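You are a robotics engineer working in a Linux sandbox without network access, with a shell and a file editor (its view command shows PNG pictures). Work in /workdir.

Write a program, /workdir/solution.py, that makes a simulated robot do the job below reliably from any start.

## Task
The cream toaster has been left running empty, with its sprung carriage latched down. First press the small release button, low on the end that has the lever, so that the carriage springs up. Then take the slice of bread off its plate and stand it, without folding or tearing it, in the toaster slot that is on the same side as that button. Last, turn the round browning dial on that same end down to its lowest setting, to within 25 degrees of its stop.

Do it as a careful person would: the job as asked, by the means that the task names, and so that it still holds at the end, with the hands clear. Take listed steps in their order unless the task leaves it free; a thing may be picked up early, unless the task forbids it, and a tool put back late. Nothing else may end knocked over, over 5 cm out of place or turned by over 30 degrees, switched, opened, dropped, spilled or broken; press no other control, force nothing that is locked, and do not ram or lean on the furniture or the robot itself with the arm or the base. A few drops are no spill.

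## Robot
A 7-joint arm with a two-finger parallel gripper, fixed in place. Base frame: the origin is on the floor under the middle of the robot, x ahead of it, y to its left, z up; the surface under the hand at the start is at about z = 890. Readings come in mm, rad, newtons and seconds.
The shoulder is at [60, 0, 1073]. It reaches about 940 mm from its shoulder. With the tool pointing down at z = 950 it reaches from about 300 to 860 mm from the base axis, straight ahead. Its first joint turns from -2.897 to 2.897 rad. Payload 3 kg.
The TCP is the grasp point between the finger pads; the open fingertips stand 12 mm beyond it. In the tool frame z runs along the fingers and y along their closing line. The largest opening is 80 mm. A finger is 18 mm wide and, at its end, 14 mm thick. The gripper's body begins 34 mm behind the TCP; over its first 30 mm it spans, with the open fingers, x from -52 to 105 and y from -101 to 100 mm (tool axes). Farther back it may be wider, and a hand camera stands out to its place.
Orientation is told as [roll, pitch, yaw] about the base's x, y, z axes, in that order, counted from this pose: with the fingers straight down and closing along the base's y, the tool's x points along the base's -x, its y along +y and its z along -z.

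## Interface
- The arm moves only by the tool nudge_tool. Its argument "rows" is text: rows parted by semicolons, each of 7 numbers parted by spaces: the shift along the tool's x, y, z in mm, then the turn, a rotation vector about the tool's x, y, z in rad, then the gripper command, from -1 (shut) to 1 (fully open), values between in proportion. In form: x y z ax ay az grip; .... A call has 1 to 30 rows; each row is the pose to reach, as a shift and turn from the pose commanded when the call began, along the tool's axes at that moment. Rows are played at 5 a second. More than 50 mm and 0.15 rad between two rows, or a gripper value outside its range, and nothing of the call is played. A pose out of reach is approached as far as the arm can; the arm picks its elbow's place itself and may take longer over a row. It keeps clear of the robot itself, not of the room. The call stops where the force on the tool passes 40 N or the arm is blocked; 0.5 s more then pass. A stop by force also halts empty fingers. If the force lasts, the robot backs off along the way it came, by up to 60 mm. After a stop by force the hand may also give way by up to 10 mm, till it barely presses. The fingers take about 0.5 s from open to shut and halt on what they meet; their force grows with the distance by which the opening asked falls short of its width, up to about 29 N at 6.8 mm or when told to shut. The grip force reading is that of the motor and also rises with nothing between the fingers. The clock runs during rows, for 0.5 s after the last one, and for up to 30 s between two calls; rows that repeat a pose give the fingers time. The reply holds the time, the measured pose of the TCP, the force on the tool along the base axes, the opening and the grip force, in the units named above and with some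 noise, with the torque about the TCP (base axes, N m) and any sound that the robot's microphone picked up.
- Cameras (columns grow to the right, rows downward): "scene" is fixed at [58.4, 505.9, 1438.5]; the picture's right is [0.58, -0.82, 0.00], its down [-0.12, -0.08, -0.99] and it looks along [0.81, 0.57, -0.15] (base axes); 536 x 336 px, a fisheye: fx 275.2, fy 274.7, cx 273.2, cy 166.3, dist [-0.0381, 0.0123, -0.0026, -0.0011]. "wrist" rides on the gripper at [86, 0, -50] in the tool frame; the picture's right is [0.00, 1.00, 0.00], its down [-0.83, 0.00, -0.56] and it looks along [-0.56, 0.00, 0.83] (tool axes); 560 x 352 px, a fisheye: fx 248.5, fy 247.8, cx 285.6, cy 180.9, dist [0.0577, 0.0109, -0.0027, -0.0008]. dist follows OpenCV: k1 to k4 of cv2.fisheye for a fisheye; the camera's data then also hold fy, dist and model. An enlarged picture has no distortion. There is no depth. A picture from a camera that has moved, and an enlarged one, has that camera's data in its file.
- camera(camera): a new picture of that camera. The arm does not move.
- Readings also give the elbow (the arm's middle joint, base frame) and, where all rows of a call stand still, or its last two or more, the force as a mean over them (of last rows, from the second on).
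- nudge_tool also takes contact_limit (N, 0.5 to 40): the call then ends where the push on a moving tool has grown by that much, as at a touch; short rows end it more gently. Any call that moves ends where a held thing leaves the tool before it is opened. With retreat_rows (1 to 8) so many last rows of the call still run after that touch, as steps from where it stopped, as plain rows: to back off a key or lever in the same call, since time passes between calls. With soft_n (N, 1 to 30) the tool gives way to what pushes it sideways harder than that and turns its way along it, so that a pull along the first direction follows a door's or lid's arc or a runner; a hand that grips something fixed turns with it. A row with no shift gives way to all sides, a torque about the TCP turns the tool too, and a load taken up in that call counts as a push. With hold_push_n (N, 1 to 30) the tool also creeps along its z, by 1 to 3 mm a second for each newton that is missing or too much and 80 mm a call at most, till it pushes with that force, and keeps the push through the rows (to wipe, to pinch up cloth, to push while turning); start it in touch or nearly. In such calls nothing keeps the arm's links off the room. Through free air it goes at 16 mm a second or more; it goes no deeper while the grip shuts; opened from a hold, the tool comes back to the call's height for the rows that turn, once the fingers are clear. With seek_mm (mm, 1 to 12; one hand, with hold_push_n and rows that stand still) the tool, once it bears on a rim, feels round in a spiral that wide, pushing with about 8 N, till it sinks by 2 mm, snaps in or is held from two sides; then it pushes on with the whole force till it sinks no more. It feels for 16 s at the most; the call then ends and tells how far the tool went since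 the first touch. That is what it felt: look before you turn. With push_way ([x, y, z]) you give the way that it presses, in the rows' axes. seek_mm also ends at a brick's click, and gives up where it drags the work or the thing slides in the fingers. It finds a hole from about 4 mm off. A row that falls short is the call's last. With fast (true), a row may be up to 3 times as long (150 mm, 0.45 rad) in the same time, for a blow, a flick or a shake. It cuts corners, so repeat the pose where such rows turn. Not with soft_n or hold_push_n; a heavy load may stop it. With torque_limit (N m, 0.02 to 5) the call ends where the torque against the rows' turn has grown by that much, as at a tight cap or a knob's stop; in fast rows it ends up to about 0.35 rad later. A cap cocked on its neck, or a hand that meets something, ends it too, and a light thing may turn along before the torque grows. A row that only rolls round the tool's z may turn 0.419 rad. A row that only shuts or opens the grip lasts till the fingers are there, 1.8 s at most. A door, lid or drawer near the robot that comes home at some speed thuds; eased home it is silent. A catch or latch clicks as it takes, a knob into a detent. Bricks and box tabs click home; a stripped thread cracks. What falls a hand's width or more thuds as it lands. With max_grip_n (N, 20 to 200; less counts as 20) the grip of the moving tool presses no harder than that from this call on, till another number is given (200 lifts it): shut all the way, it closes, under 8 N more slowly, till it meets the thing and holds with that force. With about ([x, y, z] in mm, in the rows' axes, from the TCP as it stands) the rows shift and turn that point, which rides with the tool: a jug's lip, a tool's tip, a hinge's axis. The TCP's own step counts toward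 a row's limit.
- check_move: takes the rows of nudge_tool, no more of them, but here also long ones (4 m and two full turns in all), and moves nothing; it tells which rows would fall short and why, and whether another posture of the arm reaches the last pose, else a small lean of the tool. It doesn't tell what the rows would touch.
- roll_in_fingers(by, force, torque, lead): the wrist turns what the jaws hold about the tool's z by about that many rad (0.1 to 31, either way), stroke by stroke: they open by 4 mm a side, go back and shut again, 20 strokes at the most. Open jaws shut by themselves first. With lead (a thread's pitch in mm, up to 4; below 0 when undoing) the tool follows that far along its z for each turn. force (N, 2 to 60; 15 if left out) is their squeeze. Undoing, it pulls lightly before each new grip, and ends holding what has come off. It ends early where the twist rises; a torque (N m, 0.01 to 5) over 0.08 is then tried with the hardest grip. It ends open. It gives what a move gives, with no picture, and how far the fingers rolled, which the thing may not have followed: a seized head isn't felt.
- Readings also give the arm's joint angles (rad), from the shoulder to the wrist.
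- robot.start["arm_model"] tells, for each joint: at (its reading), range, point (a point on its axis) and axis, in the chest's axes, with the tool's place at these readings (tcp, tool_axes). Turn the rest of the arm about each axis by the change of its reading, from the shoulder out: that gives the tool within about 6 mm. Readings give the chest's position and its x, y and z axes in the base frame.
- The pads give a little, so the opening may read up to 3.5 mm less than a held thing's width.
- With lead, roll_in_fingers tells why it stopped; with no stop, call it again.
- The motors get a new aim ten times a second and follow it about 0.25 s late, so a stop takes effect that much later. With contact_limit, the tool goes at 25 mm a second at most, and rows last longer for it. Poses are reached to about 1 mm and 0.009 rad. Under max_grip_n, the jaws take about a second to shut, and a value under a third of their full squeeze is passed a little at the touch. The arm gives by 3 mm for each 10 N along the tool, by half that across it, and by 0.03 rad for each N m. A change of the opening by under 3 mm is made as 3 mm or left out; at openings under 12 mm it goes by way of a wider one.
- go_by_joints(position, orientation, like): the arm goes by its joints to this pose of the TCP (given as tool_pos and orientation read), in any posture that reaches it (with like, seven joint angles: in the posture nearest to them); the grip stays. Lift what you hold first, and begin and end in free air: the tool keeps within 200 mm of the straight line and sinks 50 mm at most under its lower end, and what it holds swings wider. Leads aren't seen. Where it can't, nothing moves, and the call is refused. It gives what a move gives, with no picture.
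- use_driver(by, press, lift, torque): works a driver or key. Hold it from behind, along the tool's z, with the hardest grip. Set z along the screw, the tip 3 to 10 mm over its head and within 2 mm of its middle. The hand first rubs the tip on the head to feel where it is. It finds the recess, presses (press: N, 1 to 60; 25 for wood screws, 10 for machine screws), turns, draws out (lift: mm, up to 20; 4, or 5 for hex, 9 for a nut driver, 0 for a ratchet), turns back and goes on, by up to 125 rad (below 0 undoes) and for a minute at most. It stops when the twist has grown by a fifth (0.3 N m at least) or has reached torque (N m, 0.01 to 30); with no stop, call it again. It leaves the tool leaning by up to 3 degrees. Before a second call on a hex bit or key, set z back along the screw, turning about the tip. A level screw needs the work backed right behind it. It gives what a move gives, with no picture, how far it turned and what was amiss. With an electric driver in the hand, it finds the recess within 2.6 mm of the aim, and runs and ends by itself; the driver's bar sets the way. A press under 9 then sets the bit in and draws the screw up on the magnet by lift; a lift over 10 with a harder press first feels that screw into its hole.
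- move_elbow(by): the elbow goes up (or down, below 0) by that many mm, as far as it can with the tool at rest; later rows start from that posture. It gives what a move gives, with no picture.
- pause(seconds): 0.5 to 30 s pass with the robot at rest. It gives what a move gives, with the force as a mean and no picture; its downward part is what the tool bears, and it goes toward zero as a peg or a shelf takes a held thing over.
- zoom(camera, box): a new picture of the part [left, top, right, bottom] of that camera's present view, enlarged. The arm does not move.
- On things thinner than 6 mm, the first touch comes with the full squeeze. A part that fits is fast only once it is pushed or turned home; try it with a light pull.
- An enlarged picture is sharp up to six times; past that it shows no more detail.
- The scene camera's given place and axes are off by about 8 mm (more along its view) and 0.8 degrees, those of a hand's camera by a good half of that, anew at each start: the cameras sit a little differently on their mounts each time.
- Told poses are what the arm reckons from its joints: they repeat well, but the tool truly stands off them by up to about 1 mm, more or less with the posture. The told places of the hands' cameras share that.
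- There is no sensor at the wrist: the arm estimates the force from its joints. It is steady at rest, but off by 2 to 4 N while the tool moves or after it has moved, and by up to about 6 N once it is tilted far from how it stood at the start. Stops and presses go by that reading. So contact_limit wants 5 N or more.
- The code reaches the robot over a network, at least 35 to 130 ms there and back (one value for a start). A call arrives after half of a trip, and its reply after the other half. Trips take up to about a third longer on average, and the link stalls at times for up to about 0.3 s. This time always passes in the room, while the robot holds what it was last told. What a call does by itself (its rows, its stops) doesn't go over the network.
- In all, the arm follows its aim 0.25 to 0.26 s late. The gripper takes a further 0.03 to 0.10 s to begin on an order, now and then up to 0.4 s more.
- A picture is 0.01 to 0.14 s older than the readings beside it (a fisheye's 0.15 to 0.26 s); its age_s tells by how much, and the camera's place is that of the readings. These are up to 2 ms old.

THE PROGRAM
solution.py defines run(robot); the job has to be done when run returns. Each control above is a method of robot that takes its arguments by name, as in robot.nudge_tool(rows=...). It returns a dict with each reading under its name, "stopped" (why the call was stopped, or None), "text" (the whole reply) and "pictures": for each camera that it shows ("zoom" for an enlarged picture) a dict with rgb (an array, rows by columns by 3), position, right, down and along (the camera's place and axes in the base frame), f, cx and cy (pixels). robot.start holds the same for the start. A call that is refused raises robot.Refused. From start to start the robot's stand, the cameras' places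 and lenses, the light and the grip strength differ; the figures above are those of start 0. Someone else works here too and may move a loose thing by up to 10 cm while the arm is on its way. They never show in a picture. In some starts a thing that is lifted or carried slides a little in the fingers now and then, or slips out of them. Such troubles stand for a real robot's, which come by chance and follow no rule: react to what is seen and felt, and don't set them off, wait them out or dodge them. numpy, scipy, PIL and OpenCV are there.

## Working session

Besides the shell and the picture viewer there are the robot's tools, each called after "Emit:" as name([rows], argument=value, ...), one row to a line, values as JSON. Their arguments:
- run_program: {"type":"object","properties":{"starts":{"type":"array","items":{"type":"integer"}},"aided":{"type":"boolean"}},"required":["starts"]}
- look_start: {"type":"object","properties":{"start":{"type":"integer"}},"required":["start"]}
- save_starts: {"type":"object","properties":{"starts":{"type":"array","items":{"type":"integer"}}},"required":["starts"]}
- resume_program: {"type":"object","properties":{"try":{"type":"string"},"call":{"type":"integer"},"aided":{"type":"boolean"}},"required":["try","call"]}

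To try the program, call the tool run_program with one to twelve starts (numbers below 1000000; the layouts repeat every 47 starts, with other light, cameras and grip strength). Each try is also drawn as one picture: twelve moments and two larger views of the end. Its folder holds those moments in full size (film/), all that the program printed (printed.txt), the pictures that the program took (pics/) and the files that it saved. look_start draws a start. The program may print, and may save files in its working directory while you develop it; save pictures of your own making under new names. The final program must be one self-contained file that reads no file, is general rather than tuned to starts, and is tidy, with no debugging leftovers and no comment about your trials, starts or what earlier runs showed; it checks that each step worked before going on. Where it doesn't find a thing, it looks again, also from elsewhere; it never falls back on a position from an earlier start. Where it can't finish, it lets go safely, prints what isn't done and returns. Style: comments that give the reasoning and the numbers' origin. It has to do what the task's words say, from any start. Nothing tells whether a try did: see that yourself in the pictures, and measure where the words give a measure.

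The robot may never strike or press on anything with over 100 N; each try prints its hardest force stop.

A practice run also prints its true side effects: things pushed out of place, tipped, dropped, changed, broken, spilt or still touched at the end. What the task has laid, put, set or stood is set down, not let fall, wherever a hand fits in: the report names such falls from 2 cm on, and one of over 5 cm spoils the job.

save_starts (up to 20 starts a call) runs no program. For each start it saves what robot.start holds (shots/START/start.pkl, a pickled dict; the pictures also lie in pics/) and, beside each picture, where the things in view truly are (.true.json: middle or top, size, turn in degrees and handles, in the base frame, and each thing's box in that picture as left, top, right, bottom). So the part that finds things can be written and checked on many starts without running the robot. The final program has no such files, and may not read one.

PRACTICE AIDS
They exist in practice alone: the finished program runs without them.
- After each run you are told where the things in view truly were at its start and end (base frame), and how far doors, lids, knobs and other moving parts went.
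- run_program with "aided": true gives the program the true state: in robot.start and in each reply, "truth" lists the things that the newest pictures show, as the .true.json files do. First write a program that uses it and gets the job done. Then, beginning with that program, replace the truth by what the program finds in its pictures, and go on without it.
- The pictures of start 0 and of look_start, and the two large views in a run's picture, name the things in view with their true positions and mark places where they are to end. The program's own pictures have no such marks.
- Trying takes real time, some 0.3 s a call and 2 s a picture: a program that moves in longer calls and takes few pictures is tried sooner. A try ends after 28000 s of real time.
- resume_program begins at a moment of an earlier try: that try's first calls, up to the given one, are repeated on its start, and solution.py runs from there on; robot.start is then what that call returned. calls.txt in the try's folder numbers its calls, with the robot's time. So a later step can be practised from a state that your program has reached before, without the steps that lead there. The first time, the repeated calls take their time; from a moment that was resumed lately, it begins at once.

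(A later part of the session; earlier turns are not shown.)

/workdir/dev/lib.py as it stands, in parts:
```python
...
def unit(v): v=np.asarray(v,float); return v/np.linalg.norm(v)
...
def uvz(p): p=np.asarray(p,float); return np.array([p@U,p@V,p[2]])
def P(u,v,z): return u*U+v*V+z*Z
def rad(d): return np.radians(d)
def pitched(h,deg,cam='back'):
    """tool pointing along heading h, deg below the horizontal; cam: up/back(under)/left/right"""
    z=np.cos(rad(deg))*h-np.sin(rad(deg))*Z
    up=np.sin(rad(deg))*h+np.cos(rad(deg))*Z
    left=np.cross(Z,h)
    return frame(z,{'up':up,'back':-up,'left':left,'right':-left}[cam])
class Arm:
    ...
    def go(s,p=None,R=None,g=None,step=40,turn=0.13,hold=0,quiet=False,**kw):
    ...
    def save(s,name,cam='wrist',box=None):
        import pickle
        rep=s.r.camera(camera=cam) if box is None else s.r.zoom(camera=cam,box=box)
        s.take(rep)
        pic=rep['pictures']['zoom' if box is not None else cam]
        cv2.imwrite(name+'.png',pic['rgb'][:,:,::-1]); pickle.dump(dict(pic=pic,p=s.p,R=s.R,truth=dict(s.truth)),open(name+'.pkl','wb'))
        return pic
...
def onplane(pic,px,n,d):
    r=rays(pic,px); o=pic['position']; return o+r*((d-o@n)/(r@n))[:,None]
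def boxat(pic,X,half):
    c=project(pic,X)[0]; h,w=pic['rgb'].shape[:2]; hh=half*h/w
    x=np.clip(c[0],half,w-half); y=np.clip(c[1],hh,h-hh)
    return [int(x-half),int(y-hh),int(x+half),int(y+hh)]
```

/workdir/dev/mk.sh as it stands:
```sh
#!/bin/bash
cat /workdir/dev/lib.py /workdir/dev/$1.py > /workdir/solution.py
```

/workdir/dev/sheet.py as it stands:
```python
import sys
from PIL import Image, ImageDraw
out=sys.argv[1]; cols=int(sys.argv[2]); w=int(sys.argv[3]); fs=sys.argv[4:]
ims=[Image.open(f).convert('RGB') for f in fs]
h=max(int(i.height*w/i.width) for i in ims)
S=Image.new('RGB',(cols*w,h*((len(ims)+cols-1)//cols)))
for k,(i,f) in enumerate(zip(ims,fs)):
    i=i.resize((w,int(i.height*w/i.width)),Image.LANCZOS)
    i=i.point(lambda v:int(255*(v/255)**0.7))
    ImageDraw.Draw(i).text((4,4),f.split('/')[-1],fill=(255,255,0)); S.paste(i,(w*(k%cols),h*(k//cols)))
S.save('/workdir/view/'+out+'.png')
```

View /workdir/view/a.png

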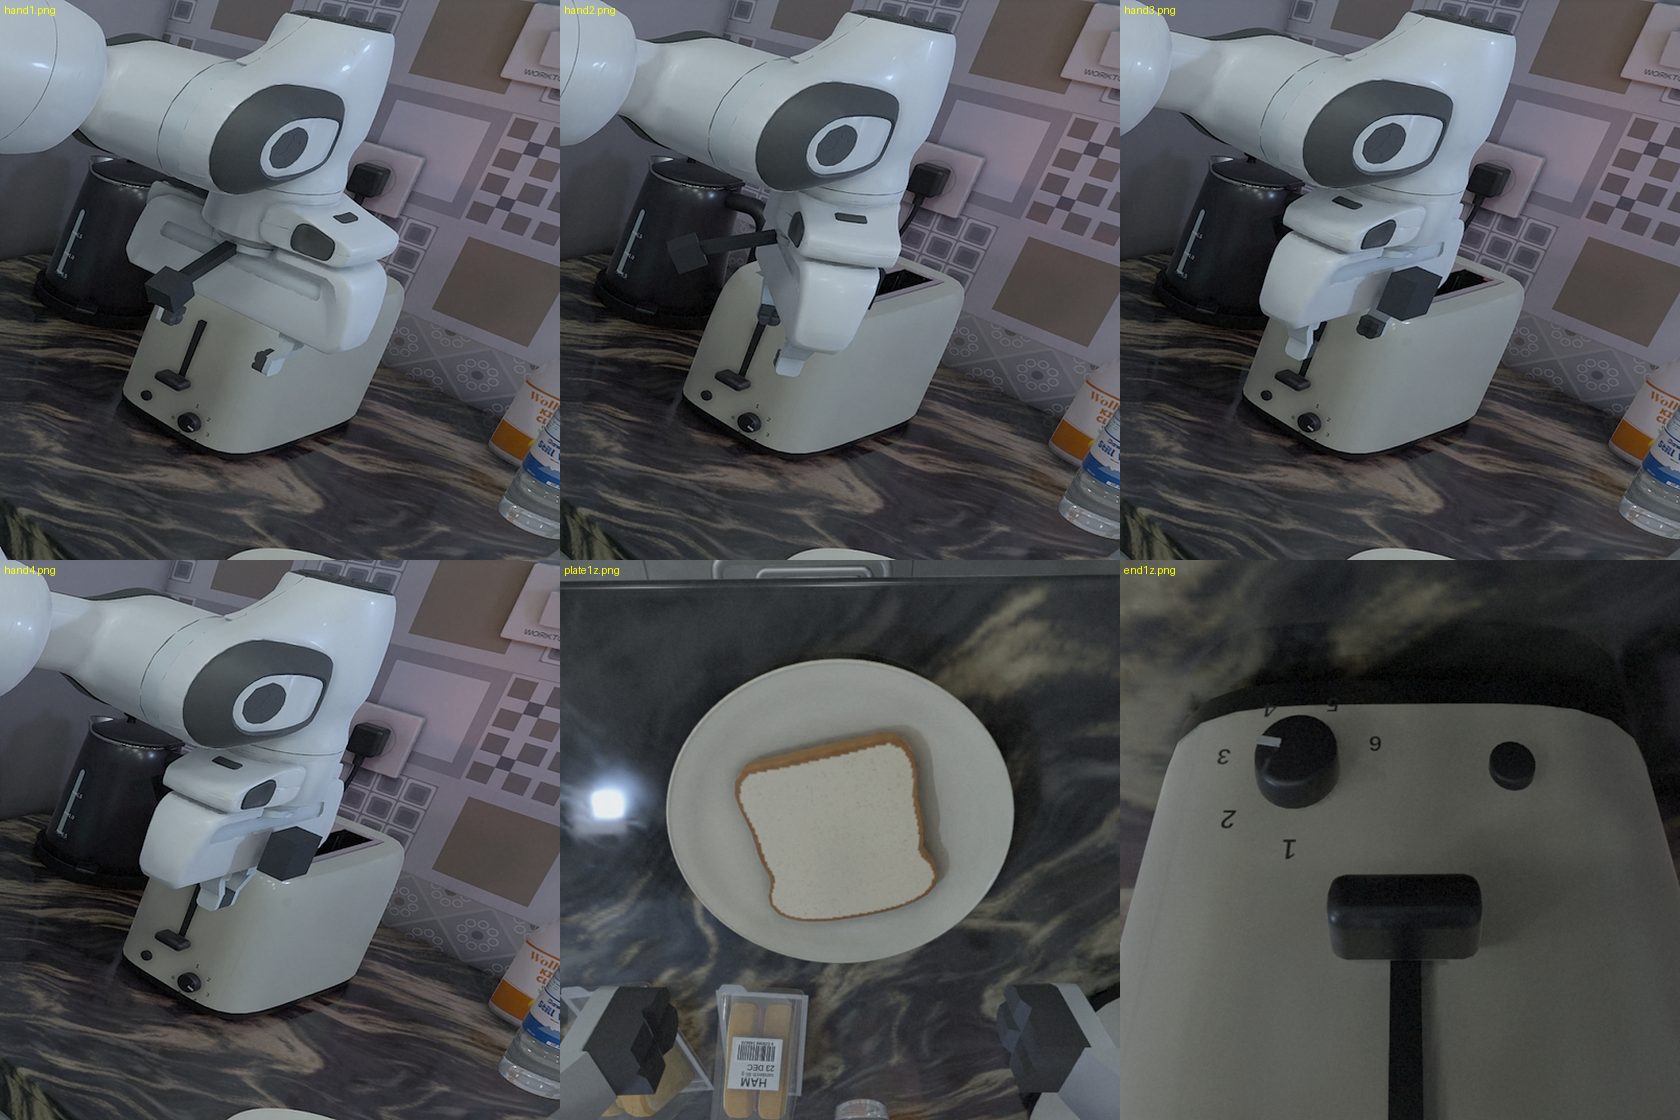

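View /workdir/view/b.png

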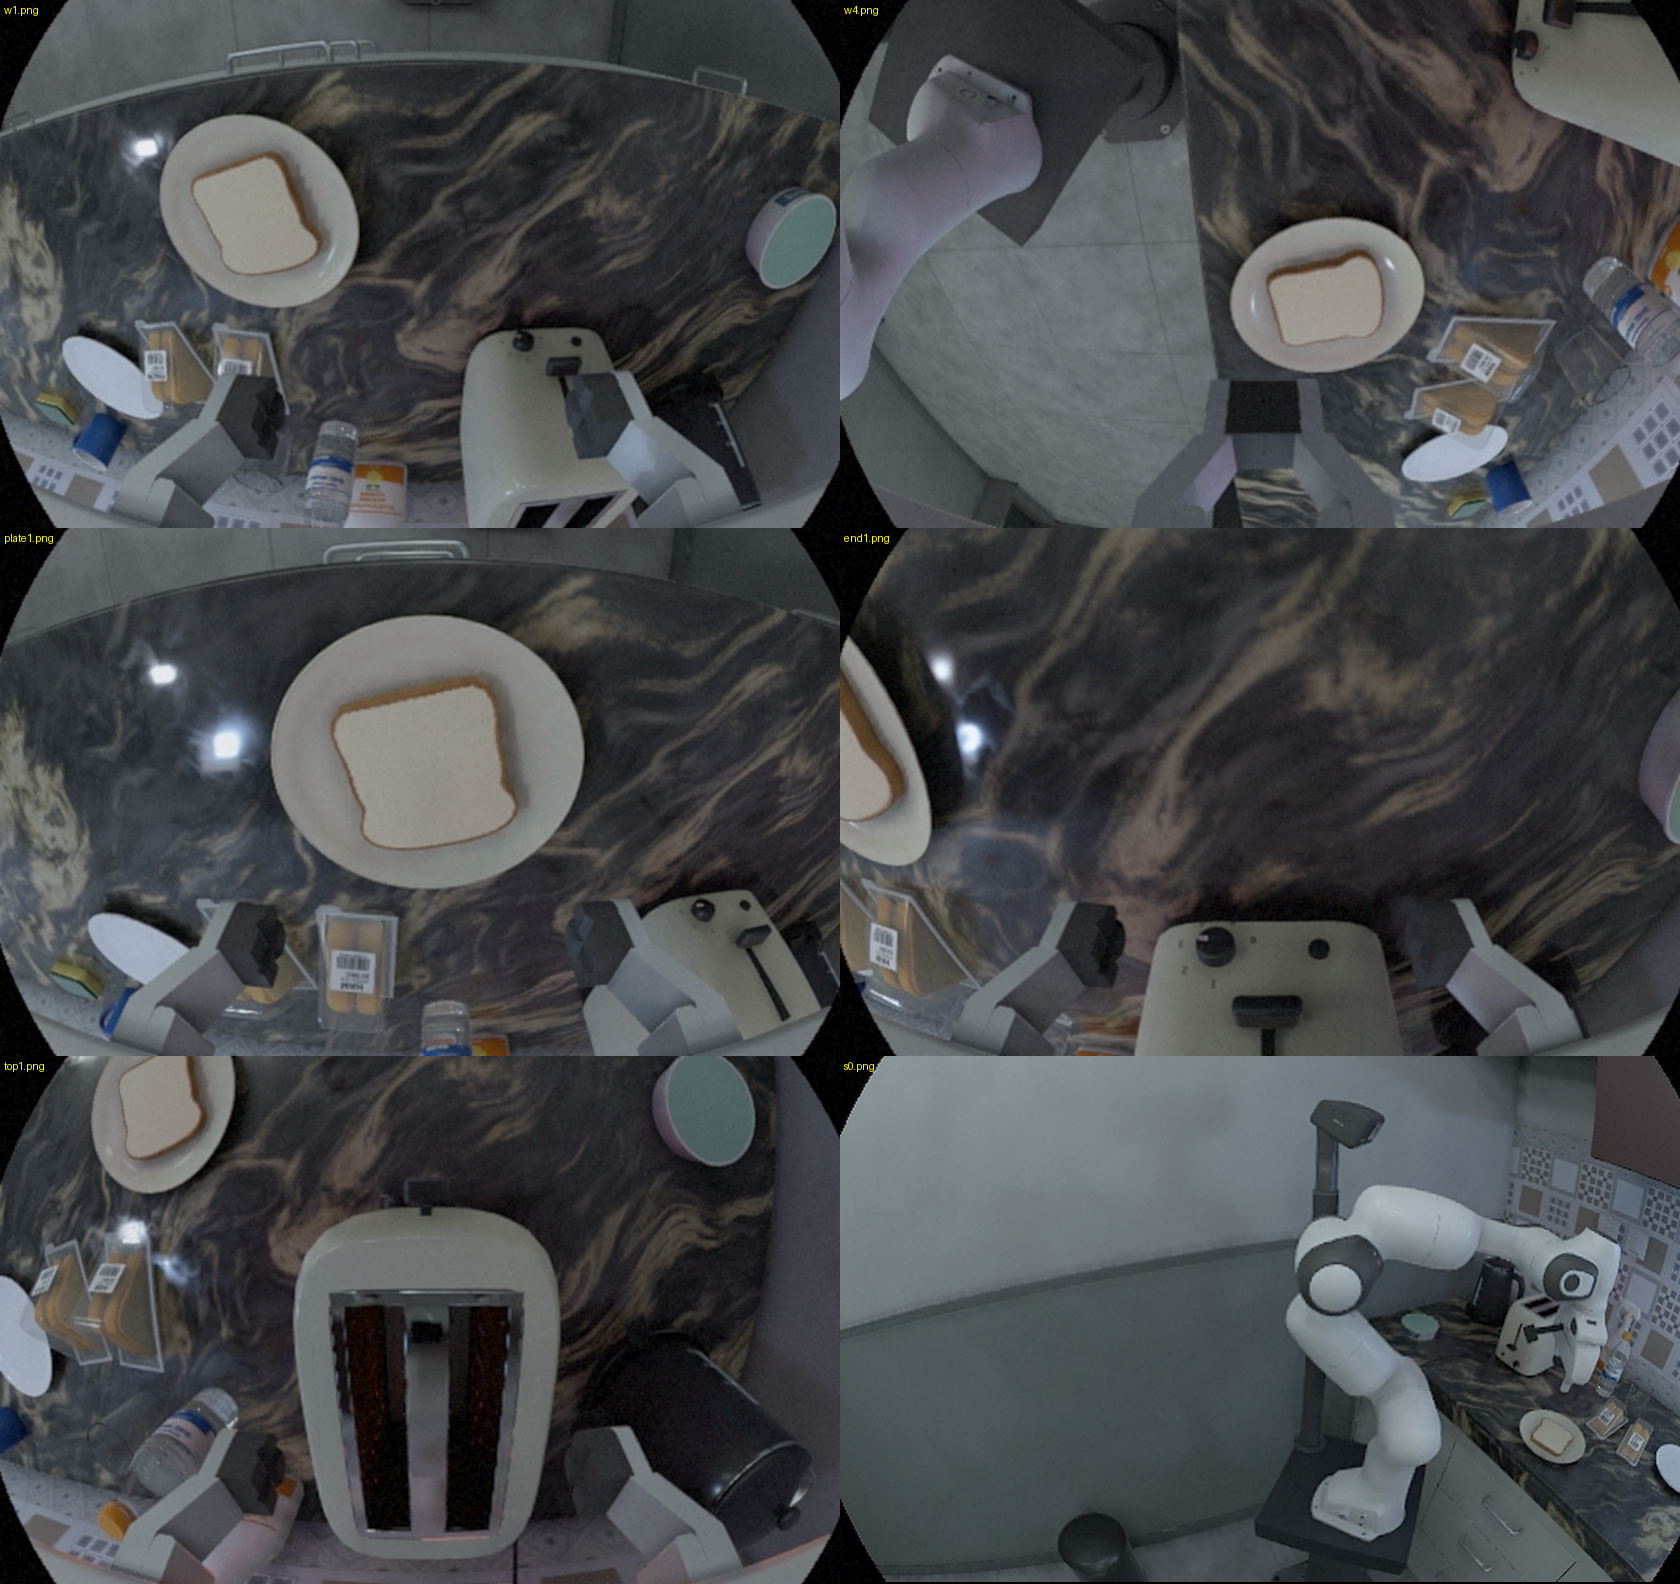

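View /workdir/runs/005_start35/film.png

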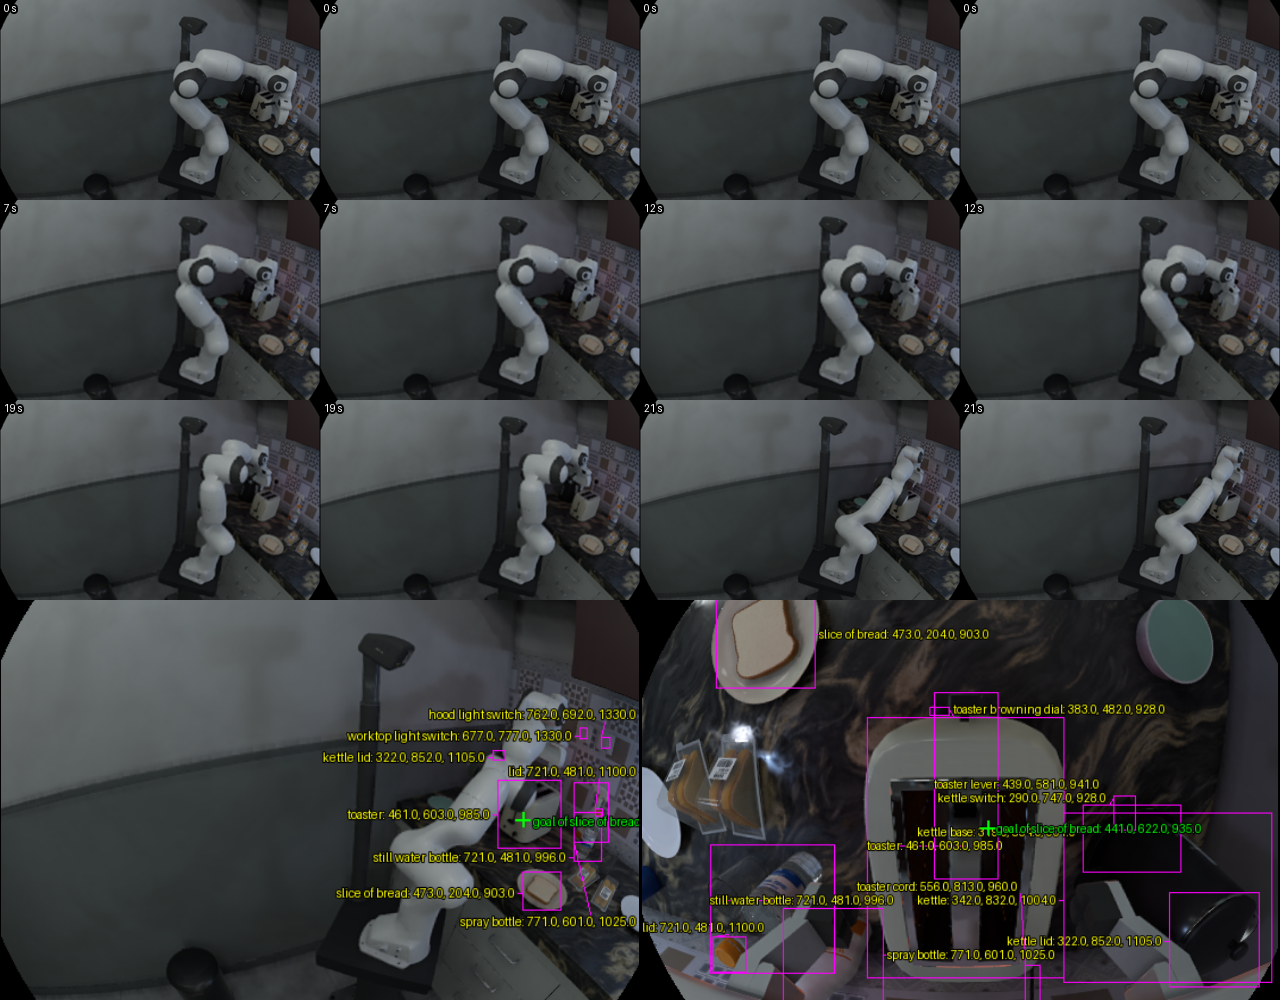

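```bash
cd /workdir; cat runs/005_start35/calls.txt | cut -c1-150 | head -8; python3 - <<'E'
import sys; sys.path.insert(0,'dev')
from lib import *
import pickle
L=lambda n:pickle.load(open(f'runs/005_start35/{n}.pkl','rb'))
d=L('plate1z'); pic=d['pic']; print({k:v for k,v in pic.items() if k!='rgb'})
print('edge',[uvz(p) for p in onplane(pic,[[10,27],[280,26],[550,24]],Z,890)])
print('rim',[uvz(p) for p in onplane(pic,[[280,99],[280,402],[107,250],[454,250]],Z,910)])
d=L('end1z'); pic=d['pic']; print({k:v for k,v in pic.items() if k!='rgb'})
for k,t in d['truth'].items():
    if 'toaster' in k: print(k,{a:(uvz(b) if a in('centre','pivot','top') else [uvz(x) for x in b]) for a,b in t.items() if a in('centre','pivot','top','handles')})
print('dial face',[uvz(p) for p in onplane(pic,[[135,195],[217,195],[176,155]],U,605)])
print('button',[uvz(p) for p in onplane(pic,[[369,203],[415,203],[392,182]],U,612)])
d=L('top1'); pic=d['pic']
print('slot frame',[uvz(p) for p in onplane(pic,np.array([[330,236],[525,236],[358,485],[503,485],[350,250],[405,250],[448,250],[508,250],[365,472],[412,472],[446,472],[497,472]])/1.5,Z,1080)])
print([ (k,uvz(t.get('top',t.get('centre')))) for k,t in d['truth'].items()])
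import json
for s in range(47):
    try: print(s, [uvz(t['centre'])[:2] for t in json.load(open(f'shots/{s}/pics/000_scene.true.json'))['things'] if t['name']=='slice of bread'][0], uvz(pickle.load(open(f'shots/{s}/start.pkl','rb'))['pictures']['scene']['position']),end=' | ')
    except: pass
E
```

```text
1 0.1 s camera
2 2.2 s nudge_tool
3 2.3 s zoom
4 2.4 s camera
5 4.6 s nudge_tool
6 4.6 s zoom
7 6.8 s nudge_tool
8 6.9 s zoom
{'position': array([ 383.4,  114.9, 1111.4]), 'right': array([-0.7,  0.7, -0. ]), 'down': array([0.6, 0.6, 0.6]), 'along': array([ 0.4,  0.4, -0.8]), 'f': 393.0, 'cx': 281.2, 'cy': 306.9, 'age_s': 0.189}
edge [array([ 347.6, -314.4,  890. ]), array([ 347.3, -190.5,  890. ]), array([346.6, -67. , 890. ])]
rim [array([ 374.8, -190.4,  910. ]), array([ 574.8, -190.8,  910. ]), array([ 450.6, -288.2,  910. ]), array([450.6, -92.4, 910. ])]
{'position': array([ 225.9,  368.2, 1051.5]), 'right': array([-0.7,  0.7, -0. ]), 'down': array([0.6, 0.6, 0.6]), 'along': array([ 0.4,  0.4, -0.8]), 'f': 737.9, 'cx': 285.7, 'cy': -107.5, 'age_s': 0.178}
toaster cancel button {'centre': array([615.2, 130.1, 928. ]), 'handles': [array([613.8, 130.1, 928. ])]}
toaster browning dial {'centre': array([611.6,  70. , 928. ]), 'handles': [array([610.2,  70. , 928. ])], 'pivot': array([617.3,  70. , 928. ])}
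toaster lever {'centre': array([721.2, 100.4, 941. ]), 'handles': [array([602.5, 100.4, 978. ])]}
toaster {'centre': array([752.4, 100.4, 985. ])}
dial face [array([605. ,  58.7, 929.4]), array([605. ,  81.5, 929.4]), array([605. ,  68.5, 916.4])]
button [array([612. , 124.4, 927.2]), array([612. , 137.5, 927.2]), array([612. , 131.8, 920.5])]
slot frame [array([ 655.5,   47.2, 1080. ]), array([ 655.2,  152.3, 1080. ]), array([ 846.8,   47.4, 1080. ]), array([ 847. ,  157.9, 1080. ]), array([ 663.4,   57.8, 1080. ]), array([ 663.4,   87.7, 1080. ]), array([ 663.3,  110.7, 1080. ]), array([ 663.1,  143.4, 1080. ]), array([ 831.1,   54.2, 1080. ]), array([ 829.6,   88.9, 1080. ]), array([ 829.6,  113.7, 1080. ]), array([ 831.4,  151.6, 1080. ])]
[('toaster cancel button', array([615.2, 130.1, 928. ])), ('slice of bread', array([ 478.7, -190.2,  903. ])), ('toaster browning dial', array([611.6,  70. , 928. ])), ('side plate', array([ 480.1, -190.2,  900. ])), ('toaster lever', array([721.2, 100.4, 941. ])), ('toaster', array([752.4, 100.4, 985. ])), ('sandwich pack cover', array([ 705.7, -264.5,  939. ])), ('ham sandwich', array([ 709.9, -264.5,  916. ])), ('sandwich pack', array([ 709.9, -264.5,  894. ])), ('cheese sandwich', array([ 705. , -375.5,  915. ])), ('lid', array([ 849.9, -169.7, 1100. ])), ('still water bottle', array([ 849.9, -169.7,  996. ])), ('top drawer', array([ 546.6, -219.9,  643. ])), ('dish paste tub', array([489.3, 400.2, 908. ])), ('kettle switch', array([733.3, 323.1, 928. ])), ('kettle', array([ 830.1,  346.5, 1004. ])), ('kettle lid', array([ 830.1,  374.8, 1105. ])), ('kettle base', array([829.4, 378.3, 901. ])), ('worktop light switch', array([1028.1,   70.7, 1330. ])), ('hood light switch', array([1028.1,  -49.5, 1330. ])), ('spray bottle', array([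 970.2, -120.2, 1025. ])), ('left toaster slot', array([751.7, 128. , 935. ])), ('toaster cord', array([968. , 181.7, 960. ]))]
0 [ 528.9 -140. ] [ 399.   316.4 1438.5] | 1 [ 429.2 -140.7] [-308.2 -388.2 1597.4] | 2 [ 479.4 -240.4] [ 639.8   66.5 1591. ] | 3 [ 529.6 -190.2] [ 505.1  196.2 1430.5] | 4 [ 479.4 -140. ] [-418.5 -497.7 1591.6] | 5 [ 478.7 -190.2] [ 628.8   66.  1594.5] | 6 [ 528.9 -140. ] [ 632.7   66.8 1591. ] | 7 [ 429.2 -140.7] [ 508.8  193.4 1430.6] | 8 [ 479.4 -240.4] [ 618.2  294.  1439.8] | 9 [ 529.6 -190.2] [-188.  -506.2 1599. ] | 10 [ 479.4 -140. ] [ 489.8  415.7 1436.8] | 11 [ 478.7 -190.2] [ 613.6  295.7 1594. ] | 12 [ 528.9 -140. ] [ 636.5   71.3 1429.6] | 13 [ 429.2 -140.7] [ -67.2 -627.2 1596.5] | 14 [ 479.4 -240.4] [-169.1 -743.5 1592.9] | 15 [ 529.6 -190.2] [ 515.3  194.4 1592.3] | 16 [ 479.4 -140. ] [-300.9 -608.9 1592.1] | 17 [ 478.7 -190.2] [ -62.9 -635.4 1593.2] | 18 [ 528.9 -140. ] [-418.2 -486.5 1599.2] | 19 [ 429.2 -140.7] [ 382.1  314.2 1593.1] | 20 [ 479.4 -240.4] [ 739.8  167.2 1596.4] | 21 [ 529.6 -190.2] [ 640.1   72.1 1430.3] | 22 [ 479.4 -140. ] [ 615.4  288.7 1579. ] | 23 [ 478.7 -190.2] [ -66.  -633.4 1591.1] | 24 [ 528.9 -140. ] [-192.1 -510.2 1591.5] | 25 [ 429.2 -140.7] [ 512.5  193.2 1431.3] | 26 [ 479.4 -240.4] [-417.9 -497.1 1591.9] | 27 [ 529.6 -190.2] [ 511.7  193.  1431.2] | 28 [ 479.4 -140. ] [-315.4 -384.1 1431.1] | 29 [ 478.7 -190.2] [ 609.5  296.3 1435.8] | 30 [ 528.9 -140. ] [ 618.9  294.6 1437.8] | 31 [ 429.2 -140.7] [ 512.9  195.9 1430.5] | 32 [ 479.4 -240.4] [ 635.8   65.4 1591. ] | 33 [ 529.6 -190.2] [ 620.3  296.5 1434.9] | 34 [ 479.4 -140. ] [ 635.    72.8 1429.8] | 35 [ 478.7 -190.2] [-420.7 -486.4 1595.1] | 36 [ 479.4 -240.4] [ 639.5   69.2 1590.2] | 37 [ 529.6 -190.2] [ 642.3   67.2 1592.1] | 38 [ 479.4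 -140. ] [ 632.9   69.7 1590.2] | 39 [ 478.7 -190.2] [-170.  -735.2 1596.5] | 40 [ 479.4 -140. ] [-316.6 -383.4 1591.2] | 41 [ 478.7 -190.2] [-172.5 -732.9 1599.1] | 42 [ 478.7 -190.2] [-422.1 -488.7 1592. ] | 43 [ 478.7 -190.2] [ 513.7  194.9 1431.1] | 44 [ 478.7 -190.2] [ 509.5  200.5 1589.9] | 45 [ 478.7 -190.2] [ 620.8  303.2 1591.2] | 46 [ 478.7 -190.2] [ 515.1  193.1 1432.9] | 
```

```bash
cd /workdir
cat > dev/kin.py <<'E'
import sys; sys.path.insert(0,'/workdir/dev')
from lib import *
import pickle
M=pickle.load(open('/workdir/shots/0/start.pkl','rb'))['arm_model']
PT=np.array(M['point'])+[0,0,1073]; AX=np.array([unit(a) for a in M['axis']]); AT=np.array(M['at']); RG=np.array(M['range'])
T0=np.array(M['tcp'])+[0,0,1073]; RT=np.array(M['tool_axes']).T
def fk(q):
    R=np.eye(3); t=np.zeros(3); ps=[];ax=[]
    for i in range(7):
        ps.append(R@PT[i]+t); ax.append(R@AX[i])
        Ri=Rot.from_rotvec(AX[i]*(q[i]-AT[i])).as_matrix()
        t=R@(PT[i]-Ri@PT[i])+t; R=R@Ri
    return R@T0+t,R@RT,np.array(ps),np.array(ax)
def ik(p,R,q,it=60,ref=None):
    q=np.array(q,float)
    for _ in range(it):
        pp,RR,ps,ax=fk(q)
        e=np.r_[(p-pp)/300,Rot.from_matrix(R@RR.T).as_rotvec()]
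        if np.linalg.norm(e)<1e-4 and _>3: break
        J=np.vstack([np.cross(ax,pp-ps).T/300,ax.T])
        Ji=J.T@np.linalg.inv(J@J.T+1e-4*np.eye(6))
        m=(q-RG.mean(1))/(RG[:,1]-RG[:,0])*2
        dq=Ji@e+(np.eye(7)-Ji@J)@(-0.1*m**3)*(_<3)
        dq*=min(1,0.3/np.abs(dq).max()); q=np.clip(q+dq,RG[:,0],RG[:,1])
    pp,RR,ps,ax=fk(q)
    return q,np.linalg.norm(p-pp)+300*np.linalg.norm(Rot.from_matrix(R@RR.T).as_rotvec()),ps
def follow(q,p,R):
    p0,Ra,_,_=fk(q); rv=Rot.from_matrix(Ra.T@R).as_rotvec(); n=int(max(2,np.linalg.norm(p-p0)/30,np.linalg.norm(rv)/.1)); worst=0
    for k in range(1,n+1):
        q,e,ps=ik(p0+(p-p0)*k/n,Ra@Rot.from_rotvec(rv*k/n).as_matrix(),q,15); worst=max(worst,e)
    return q,worst,ps
LAY={0:(667,120),1:(567,120),2:(617,20),3:(667,70),4:(617,120),5:(617,70)}
def hd(deg): return np.array([np.cos(rad(deg)),np.sin(rad(deg)),0])
E
cat > dev/k1.py <<'E'
from kin import *
def show(n,q,e,ps): print('  %-14s'%n,np.round(q,2).tolist(),'err %.1f'%e,'elbow',uvz(ps[3]),'wrist',uvz(ps[4]))
for l in (0,1,2):
    u,v=LAY[l]; print('layout',l)
    q0,e,ps=follow(AT,P(u-200,v-100,1150),pitched(U,90,'back'))
    q,e,ps=follow(q0,P(u-15,v,928),pitched(U,62,'back')); show('dial back62',q,e,ps)
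    for s in(-25,25):
        q2,e,ps=follow(q,P(u-15,v,928),Rot.from_rotvec(U*rad(s)).as_matrix()@pitched(U,62,'back')); show(' swing%d'%s,q2,e,ps)
    q1,e,ps=follow(q0,P(u-200,v-100,1150),pitched(U,90,'right'));
    q1,e,ps=follow(q1,P(u-200,v-100,1150),pitched(U,90,'up')); show('up',q1,e,ps)
    q,e,ps=follow(q1,P(u-15,v,928),pitched(U,22,'up')); show('dial up22',q,e,ps)
    for s in(-20,20):
        q2,e,ps=follow(q,P(u-15,v,928),Rot.from_rotvec(U*rad(s)).as_matrix()@pitched(U,22,'up')); show(' swing%d'%s,q2,e,ps)
    c=P(u-137,v-260,920)
    for h in (99,70,130,18):
      for cam in('left','right'):
        q,e,ps=follow(q0,c-110*hd(h)+100*Z,pitched(hd(h),90,cam))
        q,e2,ps=follow(q,c-110*hd(h),pitched(hd(h),42,cam)); show('grasp%d%s'%(h,cam),q,max(e,e2),ps)
        if h==99:
            q,e,ps=follow(q,c-110*hd(h)+250*Z,pitched(hd(h),42,cam))
            q,e2,ps=follow(q,P(u+95,v+58,1200),pitched(U,45,'up')); show('  over',q,max(e,e2),ps)
            q,e2,ps=follow(q,P(u+95,v+58,1100),pitched(U,45,'up')); show('  in',q,e2,ps)
E
cd dev; python3 k1.py
```

```text
layout 0
  dial back62    [1.03, 0.32, -0.03, 2.2, -0.59, 0.17, 0.78] err 0.0 elbow [ 216.2   -2.1 1346.6] wrist [ 499.7   57.9 1081.5]
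   swing-25      [1.32, 0.36, -0.22, 2.08, -0.97, 0.57, 1.03] err 0.0 elbow [ 211.3   36.3 1341.2] wrist [ 514.8  119.9 1106.3]
   swing25       [0.2, 0.49, 0.81, 2.28, -0.07, -0.04, 0.25] err 0.0 elbow [ 240.4 -101.3 1326. ] wrist [ 479.5   39.9 1048.2]
  up             [1.3, -0.43, -0.31, 2.29, -0.14, 1.27, -2.88] err 0.0 elbow [   1.8  -94.3 1392.9] wrist [ 382.1   -2.9 1357.1]
  dial up22      [0.91, 0.32, 0.17, 2.2, -2.64, 0.63, -0.36] err 0.0 elbow [ 216.9   -6.2 1346.7] wrist [ 490.9   89.3 1082. ]
   swing-20      [0.99, 0.33, 0.13, 2.21, -2.43, 0.72, -0.81] err 0.0 elbow [ 216.2    4.3 1345.6] wrist [ 482.7  105.7 1075.4]
   swing20       [0.76, 0.33, 0.3, 2.21, -2.86, 0.62, 0.12] err 9.3 elbow [ 220.4  -22.4 1346.1] wrist [ 492.7   75.7 1080.6]
  grasp99left    [0.63, 0.11, -0.51, 2.45, 1.12, 1.04, -0.86] err 0.0 elbow [ 139.8  -98.5 1379.6] wrist [ 355.  -283.7 1108.3]
    over         [2.2, 0.97, -1.56, 1.61, 1.15, 0.77, 2.08] err 427.4 elbow [ 163.6  202.5 1251.9] wrist [ 554.8  201.8 1286.5]
    in           [2.21, 1.29, -1.62, 1.71, 1.57, 0.83, 2.08] err 200.8 elbow [ 167.7  245.4 1163.2] wrist [ 558.2  211.9 1189. ]
  grasp99right   [1.85, -0.53, -1.72, 2.52, 0.54, 0.65, -3.64] err 2.0 elbow [  31.2 -230.2 1340. ] wrist [ 328.7 -285.3 1089.6]
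    over         [1.68, 0.32, -0.65, 1.69, -0.12, 0.45, -2.71] err 0.0 elbow [ 182.1   51.1 1353. ] wrist [ 559.   141.6 1289.8]
    in           [1.58, 0.4, -0.55, 1.82, -0.21, 0.23, -2.59] err 0.0 elbow [ 204.3   60.2 1337.4] wrist [ 562.5  132.2 1193.3]
  grasp70left    [1.16, -0.23, -0.85, 2.77, 1.61, 0.47, -0.85] err 0.0 elbow [  46.6 -107.3 1393.1] wrist [ 306.4 -180.2 1107.6]
  grasp70right   [1.62, -0.8, -1.6, 2.94, -0.1, -0.09, -2.8] err 0.0 elbow [ -49.2 -267.1 1291.6] wrist [ 238.  -184.7 1036.7]
  grasp130left   [0.44, 0.41, -0.32, 1.99, 0.8, 1.42, -0.99] err 0.0 elbow [ 219.1 -133.5 1332.1] wrist [ 463.3 -349.6 1113.2]
  grasp130right  [-0.84, 0.72, 1.08, 2.05, 0.13, 1.13, -3.65] err 76.4 elbow [ 102.6 -283.3 1285.3] wrist [ 433.5 -367.  1091.1]
  grasp18left    [0.28, 0.13, 0.78, 3.02, 0.82, -0.58, 1.46] err 160.1 elbow [ 157.8  -39.8 1378.5] wrist [239.4  19.8 999. ]
  grasp18right   [-0.75, -0.81, 1.54, 3.04, -0.4, -0.58, -0.38] err 42.1 elbow [ 116.6  186.6 1293.7] wrist [ 248.7  -80.6 1037.9]
layout 1
  dial back62    [0.7, 0.12, 0.3, 2.47, -1.03, 0.15, 1.19] err 0.0 elbow [ 160.6  -28.3 1377.2] wrist [ 426.2   38.1 1095.6]
   swing-25      [0.84, 0.14, 0.34, 2.37, -1.18, 0.65, 1.26] err 0.0 elbow [ 161.5   -8.1 1375.2] wrist [ 430.6  116.  1117.4]
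   swing25       [-0.05, 0.32, 0.95, 2.58, -0.6, -0.19, 0.75] err 0.0 elbow [ 190.7 -104.9 1357.2] wrist [ 398.1    0.9 1040.9]
  up             [1.5, -0.81, -0.4, 2.52, -0.29, 1.4, -2.66] err 0.0 elbow [ -68.6 -182.5 1346.3] wrist [ 289.2  -20.9 1357.1]
  dial up22      [1.1, 0.11, 0.06, 2.52, -2.6, 0.73, -0.28] err 0.0 elbow [ 150.7   -1.7 1378.4] wrist [ 391.7   95.6 1083.9]
   swing-20      [1.13, 0.12, 0.08, 2.53, -2.39, 0.82, -0.74] err 0.0 elbow [ 153.3    4.2 1376.7] wrist [ 384.4  111.6 1077.9]
   swing20       [1.03, 0.1, 0.1, 2.54, -2.84, 0.73, 0.21] err 0.0 elbow [ 151.2   -6.6 1378.9] wrist [ 392.3   83.4 1082.2]
  grasp99left    [1.03, -0.2, -1.08, 2.7, 0.85, 0.93, -0.85] err 0.0 elbow [  36.5 -119.  1390.4] wrist [ 253.6 -283.6 1107.4]
    over         [-0.69, -1.38, 1.2, 1.95, 1.53, 1.1, 2.08] err 201.1 elbow [  90.3  267.8 1163.3] wrist [ 458.2  211.9 1289. ]
    in           [-0.61, -1.28, 1.44, 2.06, 1.57, 0.82, 2.08] err 181.6 elbow [  70.7  267.2 1173.1] wrist [ 459.8  217.  1190.7]
  grasp99right   [1.34, -1.18, -1.66, 2.73, -0.58, 0.78, -2.95] err 0.0 elbow [-165.8 -267.2 1186. ] wrist [ 198.5 -311.6 1046.3]
    over         [1.58, -0.03, -0.44, 2.03, -0.61, 0.45, -2.33] err 0.0 elbow [ 114.   -19.7 1390.8] wrist [ 472.9  114.1 1303.7]
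    in           [1.48, 0.09, -0.4, 2.13, -0.84, 0.25, -2.08] err 0.0 elbow [ 143.3    0.4 1380.7] wrist [ 485.5  101.1 1216.3]
  grasp70left    [0.94, -0.71, -0.96, 3.04, 0.94, 0.26, -0.53] err 77.4 elbow [-115.4 -135.4 1343.4] wrist [ 193.3 -188.4 1106.4]
  grasp70right   [1.04, -1.09, -1.76, 3.04, -1.08, 0.31, -2.36] err 46.4 elbow [-214.8 -193.2 1206.3] wrist [ 124.9 -228.8 1012.5]
  grasp130left   [0.7, 0.26, -0.69, 2.26, 0.77, 1.42, -1.14] err 0.0 elbow [ 181.3 -106.9 1361.5] wrist [ 375.1 -346.4 1117.9]
  grasp130right  [1.77, -1.22, -1.69, 2.29, -0.49, 1.23, -3.28] err 0.0 elbow [ -54.  -337.9 1173.4] wrist [ 320.9 -387.4 1067.4]
  grasp18left    [2.79, 0.99, 2.86, 3.04, 2.86, -0.03, 2.08] err 1031.0 elbow [ -71.4  147.9 1312.7] wrist [  57.  -207.6 1206.2]
  grasp18right   [2.86, -1.61, 1.72, 3.04, 0.78, 2.14, 0.27] err 496.1 elbow [ 123.9 -357.8 1049.6] wrist [-162.9  -89.6 1043.6]
layout 2
  dial back62    [0.96, 0.17, -0.12, 2.46, -0.42, 0.02, 0.48] err 0.0 elbow [ 177.6  -28.9 1370. ] wrist [ 435.8  -20.6 1074.1]
   swing-25      [1.46, 0.2, -0.55, 2.34, -1.13, 0.39, 1.07] err 0.0 elbow [ 173.2    6.9 1368.2] wrist [ 467.4   18.9 1108.3]
   swing25       [-0.32, 0.46, 1.19, 2.48, 0.29, -0.03, -0.24] err 0.0 elbow [ 186.1 -157.4 1342.8] wrist [ 429.4  -21.1 1066.3]
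  up             [1.43, -0.72, -0.59, 2.41, -0.38, 1.38, -2.88] err 0.0 elbow [ -54.3 -173.4 1356.1] wrist [ 332.  -102.5 1357.1]
  dial up22      [1.37, 0.18, -0.45, 2.42, -2.86, 0.63, -0.02] err 34.0 elbow [ 171.1    0.5 1370.1] wrist [ 442.8   18.4 1087. ]
   swing-20      [1.36, 0.19, -0.4, 2.43, -2.71, 0.68, -0.53] err 0.0 elbow [ 171.9    2.7 1369.4] wrist [ 438.5   28.9 1082.2]
   swing20       [1.07, 0.16, -0.18, 2.45, -2.86, 0.68, 0.43] err 119.6 elbow [ 173.   -18.8 1371.4] wrist [ 437.     3.  1081.4]
  grasp99left    [0.5, 0.23, -0.65, 2.31, 1.0, 1.24, -0.95] err 0.0 elbow [ 158.4 -127.8 1366.1] wrist [ 311.9 -384.7 1111.8]
    over         [-0.87, -1.2, 1.29, 1.89, 1.53, 1.02, 2.08] err 146.4 elbow [ 146.1  235.8 1209. ] wrist [ 513.5  126.  1294.3]
    in           [-0.83, -1.09, 1.53, 1.99, 1.58, 0.73, 2.08] err 114.3 elbow [ 137.8  231.5 1223.2] wrist [ 517.4  133.6 1198.2]
  grasp99right   [1.6, -1.06, -1.74, 2.38, -0.33, 0.84, -3.15] err 0.0 elbow [ -93.3 -303.7 1214.3] wrist [ 254.2 -401.1 1059.5]
    over         [2.04, 0.07, -1.09, 2.0, -0.21, 0.34, -2.78] err 0.0 elbow [ 130.9   -8.  1385.5] wrist [ 507.3   47.3 1288.1]
    in           [1.74, 0.21, -0.81, 2.13, -0.1, 0.1, -2.83] err 0.0 elbow [ 160.4   21.7 1370.7] wrist [ 506.4   50.8 1187.3]
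  grasp70left    [0.99, -0.2, -1.04, 2.71, 1.25, 0.67, -0.79] err 0.0 elbow [  37.2 -116.4 1391.1] wrist [ 252.5 -277.7 1104.9]
  grasp70right   [1.33, -0.98, -1.7, 2.8, -0.52, 0.28, -2.71] err 0.0 elbow [-146.1 -250.9 1239.3] wrist [ 184.8 -289.5 1031.3]
  grasp130left   [0.37, 0.52, -0.47, 1.84, 0.75, 1.58, -1.12] err 0.0 elbow [ 228.5 -166.2 1311.2] wrist [ 423.2 -446.8 1117.3]
  grasp130right  [-1.02, 0.9, 1.15, 1.9, -0.11, 1.32, -3.63] err 96.2 elbow [  52.2 -321.  1243.3] wrist [ 382.2 -468.4 1089.5]
  grasp18left    [1.11, 0.04, -0.66, 3.04, 0.11, -0.58, 1.61] err 92.2 elbow [ 132.9  -65.3 1386. ] wrist [ 233.4 -110.5 1009. ]
  grasp18right   [-1.3, -0.21, 1.7, 3.04, -0.09, -0.58, -1.3] err 91.4 elbow [ 151.2  -16.1 1379.9] wrist [ 226.4 -129.6 1011.5]
```

```bash
cd /workdir; cat > dev/e2.py <<'E'
def run(robot):
    a=Arm(robot)
    sc=a.save('s0','scene')
    dial=np.array(a.truth['toaster browning dial']['pivot']); o=uvz(dial); print('dial',o)
    a.go(P(o[0]-200,o[1]-100,1150),pitched(U,90,'back'))
    a.go(P(o[0]-10,o[1]-150,1100),pitched(V,90,'back'))
    a.go(P(o[0]-10,o[1]-130,1010),pitched(V,60,'back'),hold=1)
    pic=a.save('side'); a.save('sidez','wrist',boxat(pic,P(o[0]+10,o[1]+30,985),120))
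    a.save('side_s','scene',boxat(sc,a.p,45))
    a.go(P(o[0]-120,o[1]-50,1100),pitched(U,90,'back'))
    a.go(P(o[0]-100,o[1]+30,980),pitched(U,58,'back'),hold=1)
    pic=a.save('front'); a.save('frontz','wrist',boxat(pic,P(o[0],o[1]+30,960),100))
    a.go(P(o[0]-60,o[1]+60,938),pitched(U,55,'back'),g=-1,hold=3)
    a.save('pre_s','scene',boxat(sc,a.p,45)); a.save('pre')
    # fingertip's forward edge: 9 mm up the hand's -x, 12 beyond the TCP
    tip=a.R@np.array([-9,0,12.])
    a.go(P(o[0]-20,o[1]+60,928)-tip,pitched(U,55,'back'),hold=2,contact_limit=8)
    for d in (-10,-8,-7,-6,-5,-4,-3,-2):
        rep=a.go(P(o[0]+d,o[1]+60,928)-tip,pitched(U,55,'back'),hold=2)
        print(d,uvz(a.p+tip),[l for l in rep['text'].split('\n') if l.split(':')[0] not in robot.start])
        if abs(np.dot(rep['force'],U))>9: break
    a.save('on_s','scene',boxat(sc,a.p,45)); a.save('on')
    a.go(a.p-50*U,hold=2)
    a.save('after_s','scene',boxat(sc,a.p,45)); a.save('after')
E
dev/mk.sh e2
```

```text
(no output)
```

Emit:
run_program(starts=[23], aided=true)

```text
start 23: the program ran to its end; ended at 29 s after 28 calls; force stops 0; side effects: none; picture: runs/006_start23/film.png
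truly, at the start (base frame, mm): slice of bread middle [473.0, 204.0, 903.0]; toaster browning dial middle [383.0, 482.0, 928.0], turned to 100.0 degrees (shut 0.0, open 250.0); dish paste tub middle [63.0, 629.0, 908.0], turned -45.0 degrees; kettle switch middle [290.0, 747.0, 928.0], turned to 0.0 degrees (shut 0.0, open 14.0); kettle lid middle [322.0, 852.0, 1105.0], turned to -0.0 degrees (shut 0.0, open 82.0); toaster lever middle [439.0, 581.0, 941.0], slid to 75.2 (shut 0.0, open 76.0); toaster middle [461.0, 603.0, 985.0], turned -45.0 degrees; kettle middle [342.0, 832.0, 1004.0], turned -45.0 degrees
truly, at the end (base frame, mm): toaster cancel button middle [343.0, 527.0, 928.0], slid to -0.0 (shut 0.0, open 2.0); slice of bread middle [473.0, 204.0, 903.0]; toaster browning dial middle [383.0, 482.0, 928.0], turned to 100.0 degrees (shut 0.0, open 250.0); toaster lever middle [439.0, 581.0, 1016.0], slid to -0.0 (shut 0.0, open 76.0); toaster middle [461.0, 603.0, 985.0], turned -45.0 degrees; kettle switch middle [290.0, 747.0, 928.0], turned to 0.0 degrees (shut 0.0, open 14.0); dish paste tub middle [63.0, 629.0, 908.0], turned -45.0 degrees; side plate middle [474.0, 205.0, 900.0], turned -45.0 degrees; kettle middle [342.0, 832.0, 1004.0], turned -45.0 degrees; kettle base middle [319.0, 854.0, 901.0], turned -45.0 degrees; kettle lid middle [322.0, 852.0, 1105.0], turned to -0.0 degrees (shut 0.0, open 82.0); ham sandwich middle [689.0, 315.0, 916.0]; sandwich pack cover middle [686.0, 312.0, 939.0], turned -51.0 degrees; still water bottle middle [721.0, 481.0, 996.0], turned -45.0 degrees; sandwich pack middle [689.0, 315.0, 894.0], turned -51.0 degrees
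truly, parts that move: toaster browning dial turns from 0 (shut) to 250 (open) degrees: 100 at the start, 100 to 100 on the way, 100 at the end; kettle switch turns from 0 (shut) to 14 (open) degrees: 0 at the start, 0 to 0 on the way, 0 at the end; kettle lid turns from 0 (shut) to 82 (open) degrees: -0 at the start, -0 to -0 on the way, -0 at the end; toaster lever slides from 0 (shut) to 76 (open) mm: 75.2 at the start, -0 to 75.4 on the way, -0 at the end; top drawer slides from 0 (shut) to 380 (open) mm: 0 at the start, 0 to 0 on the way, 0 at the end; toaster cancel button slides from 0 (shut) to 2 (open) mm: -0 at the start, -0 to 0.8 on the way, -0 at the end
 uvz [517.1 100.6 980.2]  err 0.7 0.005 F [-0.1 -0.5  1.7] w 79.9 gf 0.0 q [1.01, -0.12, -0.03, 2.63, -0.91, 0.14, 1.07]  
t15.1 uvz [557.  129.9 937.4]  err 0.7 0.008 F [ 0.5 -0.8  1.7] w 0.0 gf 22.0 q [0.97, 0.12, 0.02, 2.4, -1.47, 0.11, 1.64]  
t17.4 uvz [583.4 129.6 933.1]  err 0.7 0.004 F [-1.4 -0.4  1. ] w 0.0 gf 21.3 q [0.96, 0.19, 0.02, 2.33, -1.44, 0.12, 1.6]  
t18.6 uvz [592.7 130.1 932.6]  err 0.4 0.010 F [-0.4 -0.8  1.3] w 0.0 gf 21.8 q [0.95, 0.21, 0.03, 2.31, -1.37, 0.13, 1.54]  
-10 [607.  130.2 927.9] ['mean force: [0.47, -0.66, 1.49]', "joints allow a turn about the tool's z of: [0.524, -5.061]"]
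t19.8 uvz [595.  130.  932.4]  err 0.3 0.006 F [-1.1 -0.8  1. ] w 0.0 gf 22.1 q [0.95, 0.22, 0.03, 2.3, -1.39, 0.11, 1.54]  
-8 [609.2 130.  927.7] ['mean force: [-0.22, -1.54, 1.12]', "joints allow a turn about the tool's z of: [0.524, -5.061]"]
t21.1 uvz [596.2 130.  933.4]  err 0.7 0.004 F [-0.4 -1.2  1.6] w 0.0 gf 22.3 q [0.95, 0.22, 0.03, 2.3, -1.4, 0.12, 1.55]  
-7 [610.4 130.1 928.7] ['mean force: [0.66, -1.07, 1.49]', "joints allow a turn about the tool's z of: [0.524, -5.061]"]
t22.3 uvz [596.7 130.2 932.6]  err 0.4 0.004 F [-1.1 -1.2  1.8] w 0.0 gf 22.2 q [0.95, 0.22, 0.03, 2.29, -1.4, 0.12, 1.55]  
-6 [611.  130.2 927.9] ['mean force: [0.01, -1.41, 1.83]', "joints allow a turn about the tool's z of: [0.524, -5.061]"]
t23.5 uvz [598.4 129.8 932.4]  err 0.5 0.009 F [-0.8 -1.3  1.1] w 0.0 gf 22.3 q [0.94, 0.22, 0.04, 2.3, -1.34, 0.12, 1.5]  
-5 [612.7 129.8 927.7] ['mean force: [0.34, -1.45, 1.07]', "joints allow a turn about the tool's z of: [0.524, -5.061]"]
t24.7 uvz [599.1 130.4 932.3]  err 0.6 0.004 F [-0.6 -1.7  1.6] w 0.0 gf 22.2 q [0.95, 0.22, 0.03, 2.29, -1.39, 0.12, 1.54]  
-4 [613.3 130.5 927.6] ['mean force: [0.58, -1.74, 1.56]', "joints allow a turn about the tool's z of: [0.524, -5.061]"]
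t25.9 uvz [599.5 129.7 933.6]  err 1.1 0.004 F [-1.6 -1.6  0.9] w 0.0 gf 22.1 q [0.95, 0.22, 0.03, 2.29, -1.38, 0.12, 1.53]  
-3 [613.7 129.7 928.9] ['mean force: [0.05, -2.18, 0.95]', "joints allow a turn about the tool's z of: [0.524, -5.061]"]
t27.1 uvz [600.1 129.5 934.5]  err 2.1 0.003 F [-9.3 -2.8  4.5] w 0.0 gf 22.7 q [0.95, 0.22, 0.03, 2.29, -1.35, 0.12, 1.51]  ['heard: pop']
-2 [614.3 129.6 929.8] ['mean force: [-4.59, -8.26, 4.46]', "joints allow a turn about the tool's z of: [0.524, -5.061]", 'heard: pop']
t28.7 uvz [551.5 129.5 932.5]  err 2.5 0.007 F [-1.  -0.8  1.7] w 0.0 gf 21.8 q [0.97, 0.12, 0.03, 2.41, -1.49, 0.12, 1.66]
```

```bash
cd /workdir/runs/006_start23; python3 ../../dev/sheet.py a 3 560 sidez.png side_s.png frontz.png on_s.png after_s.png after.png; head -5 printed.txt
```

```text
dial [617.3  70.  928. ]
t2.5 uvz [ 417.1  -30.1 1149.8]  err 0.3 0.007 F [-0.   0.1  1.5] w 79.9 gf 0.0 q [1.26, -0.63, -0.36, 2.43, -0.22, 1.31, 0.23]  
t5.8 uvz [ 607.3  -80.6 1099.3]  err 0.9 0.007 F [-0.8 -1.3  1.6] w 79.9 gf 0.1 q [1.5, 0.05, -0.79, 1.95, 0.04, 1.16, -1.66]  
t7.6 uvz [ 607.3  -59.8 1010.3]  err 0.4 0.008 F [-1.5  1.3  2.4] w 79.9 gf 0.1 q [1.35, 0.24, -0.79, 2.01, 0.75, 1.2, -2.15]  
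t11.4 uvz [ 497.    19.7 1099.5]  err 0.7 0.010 F [ 0.7 -0.1  1.1] w 79.9 gf 0.0 q [1.32, -0.31, -0.37, 2.31, -0.13, 1.13, 0.23]  
```

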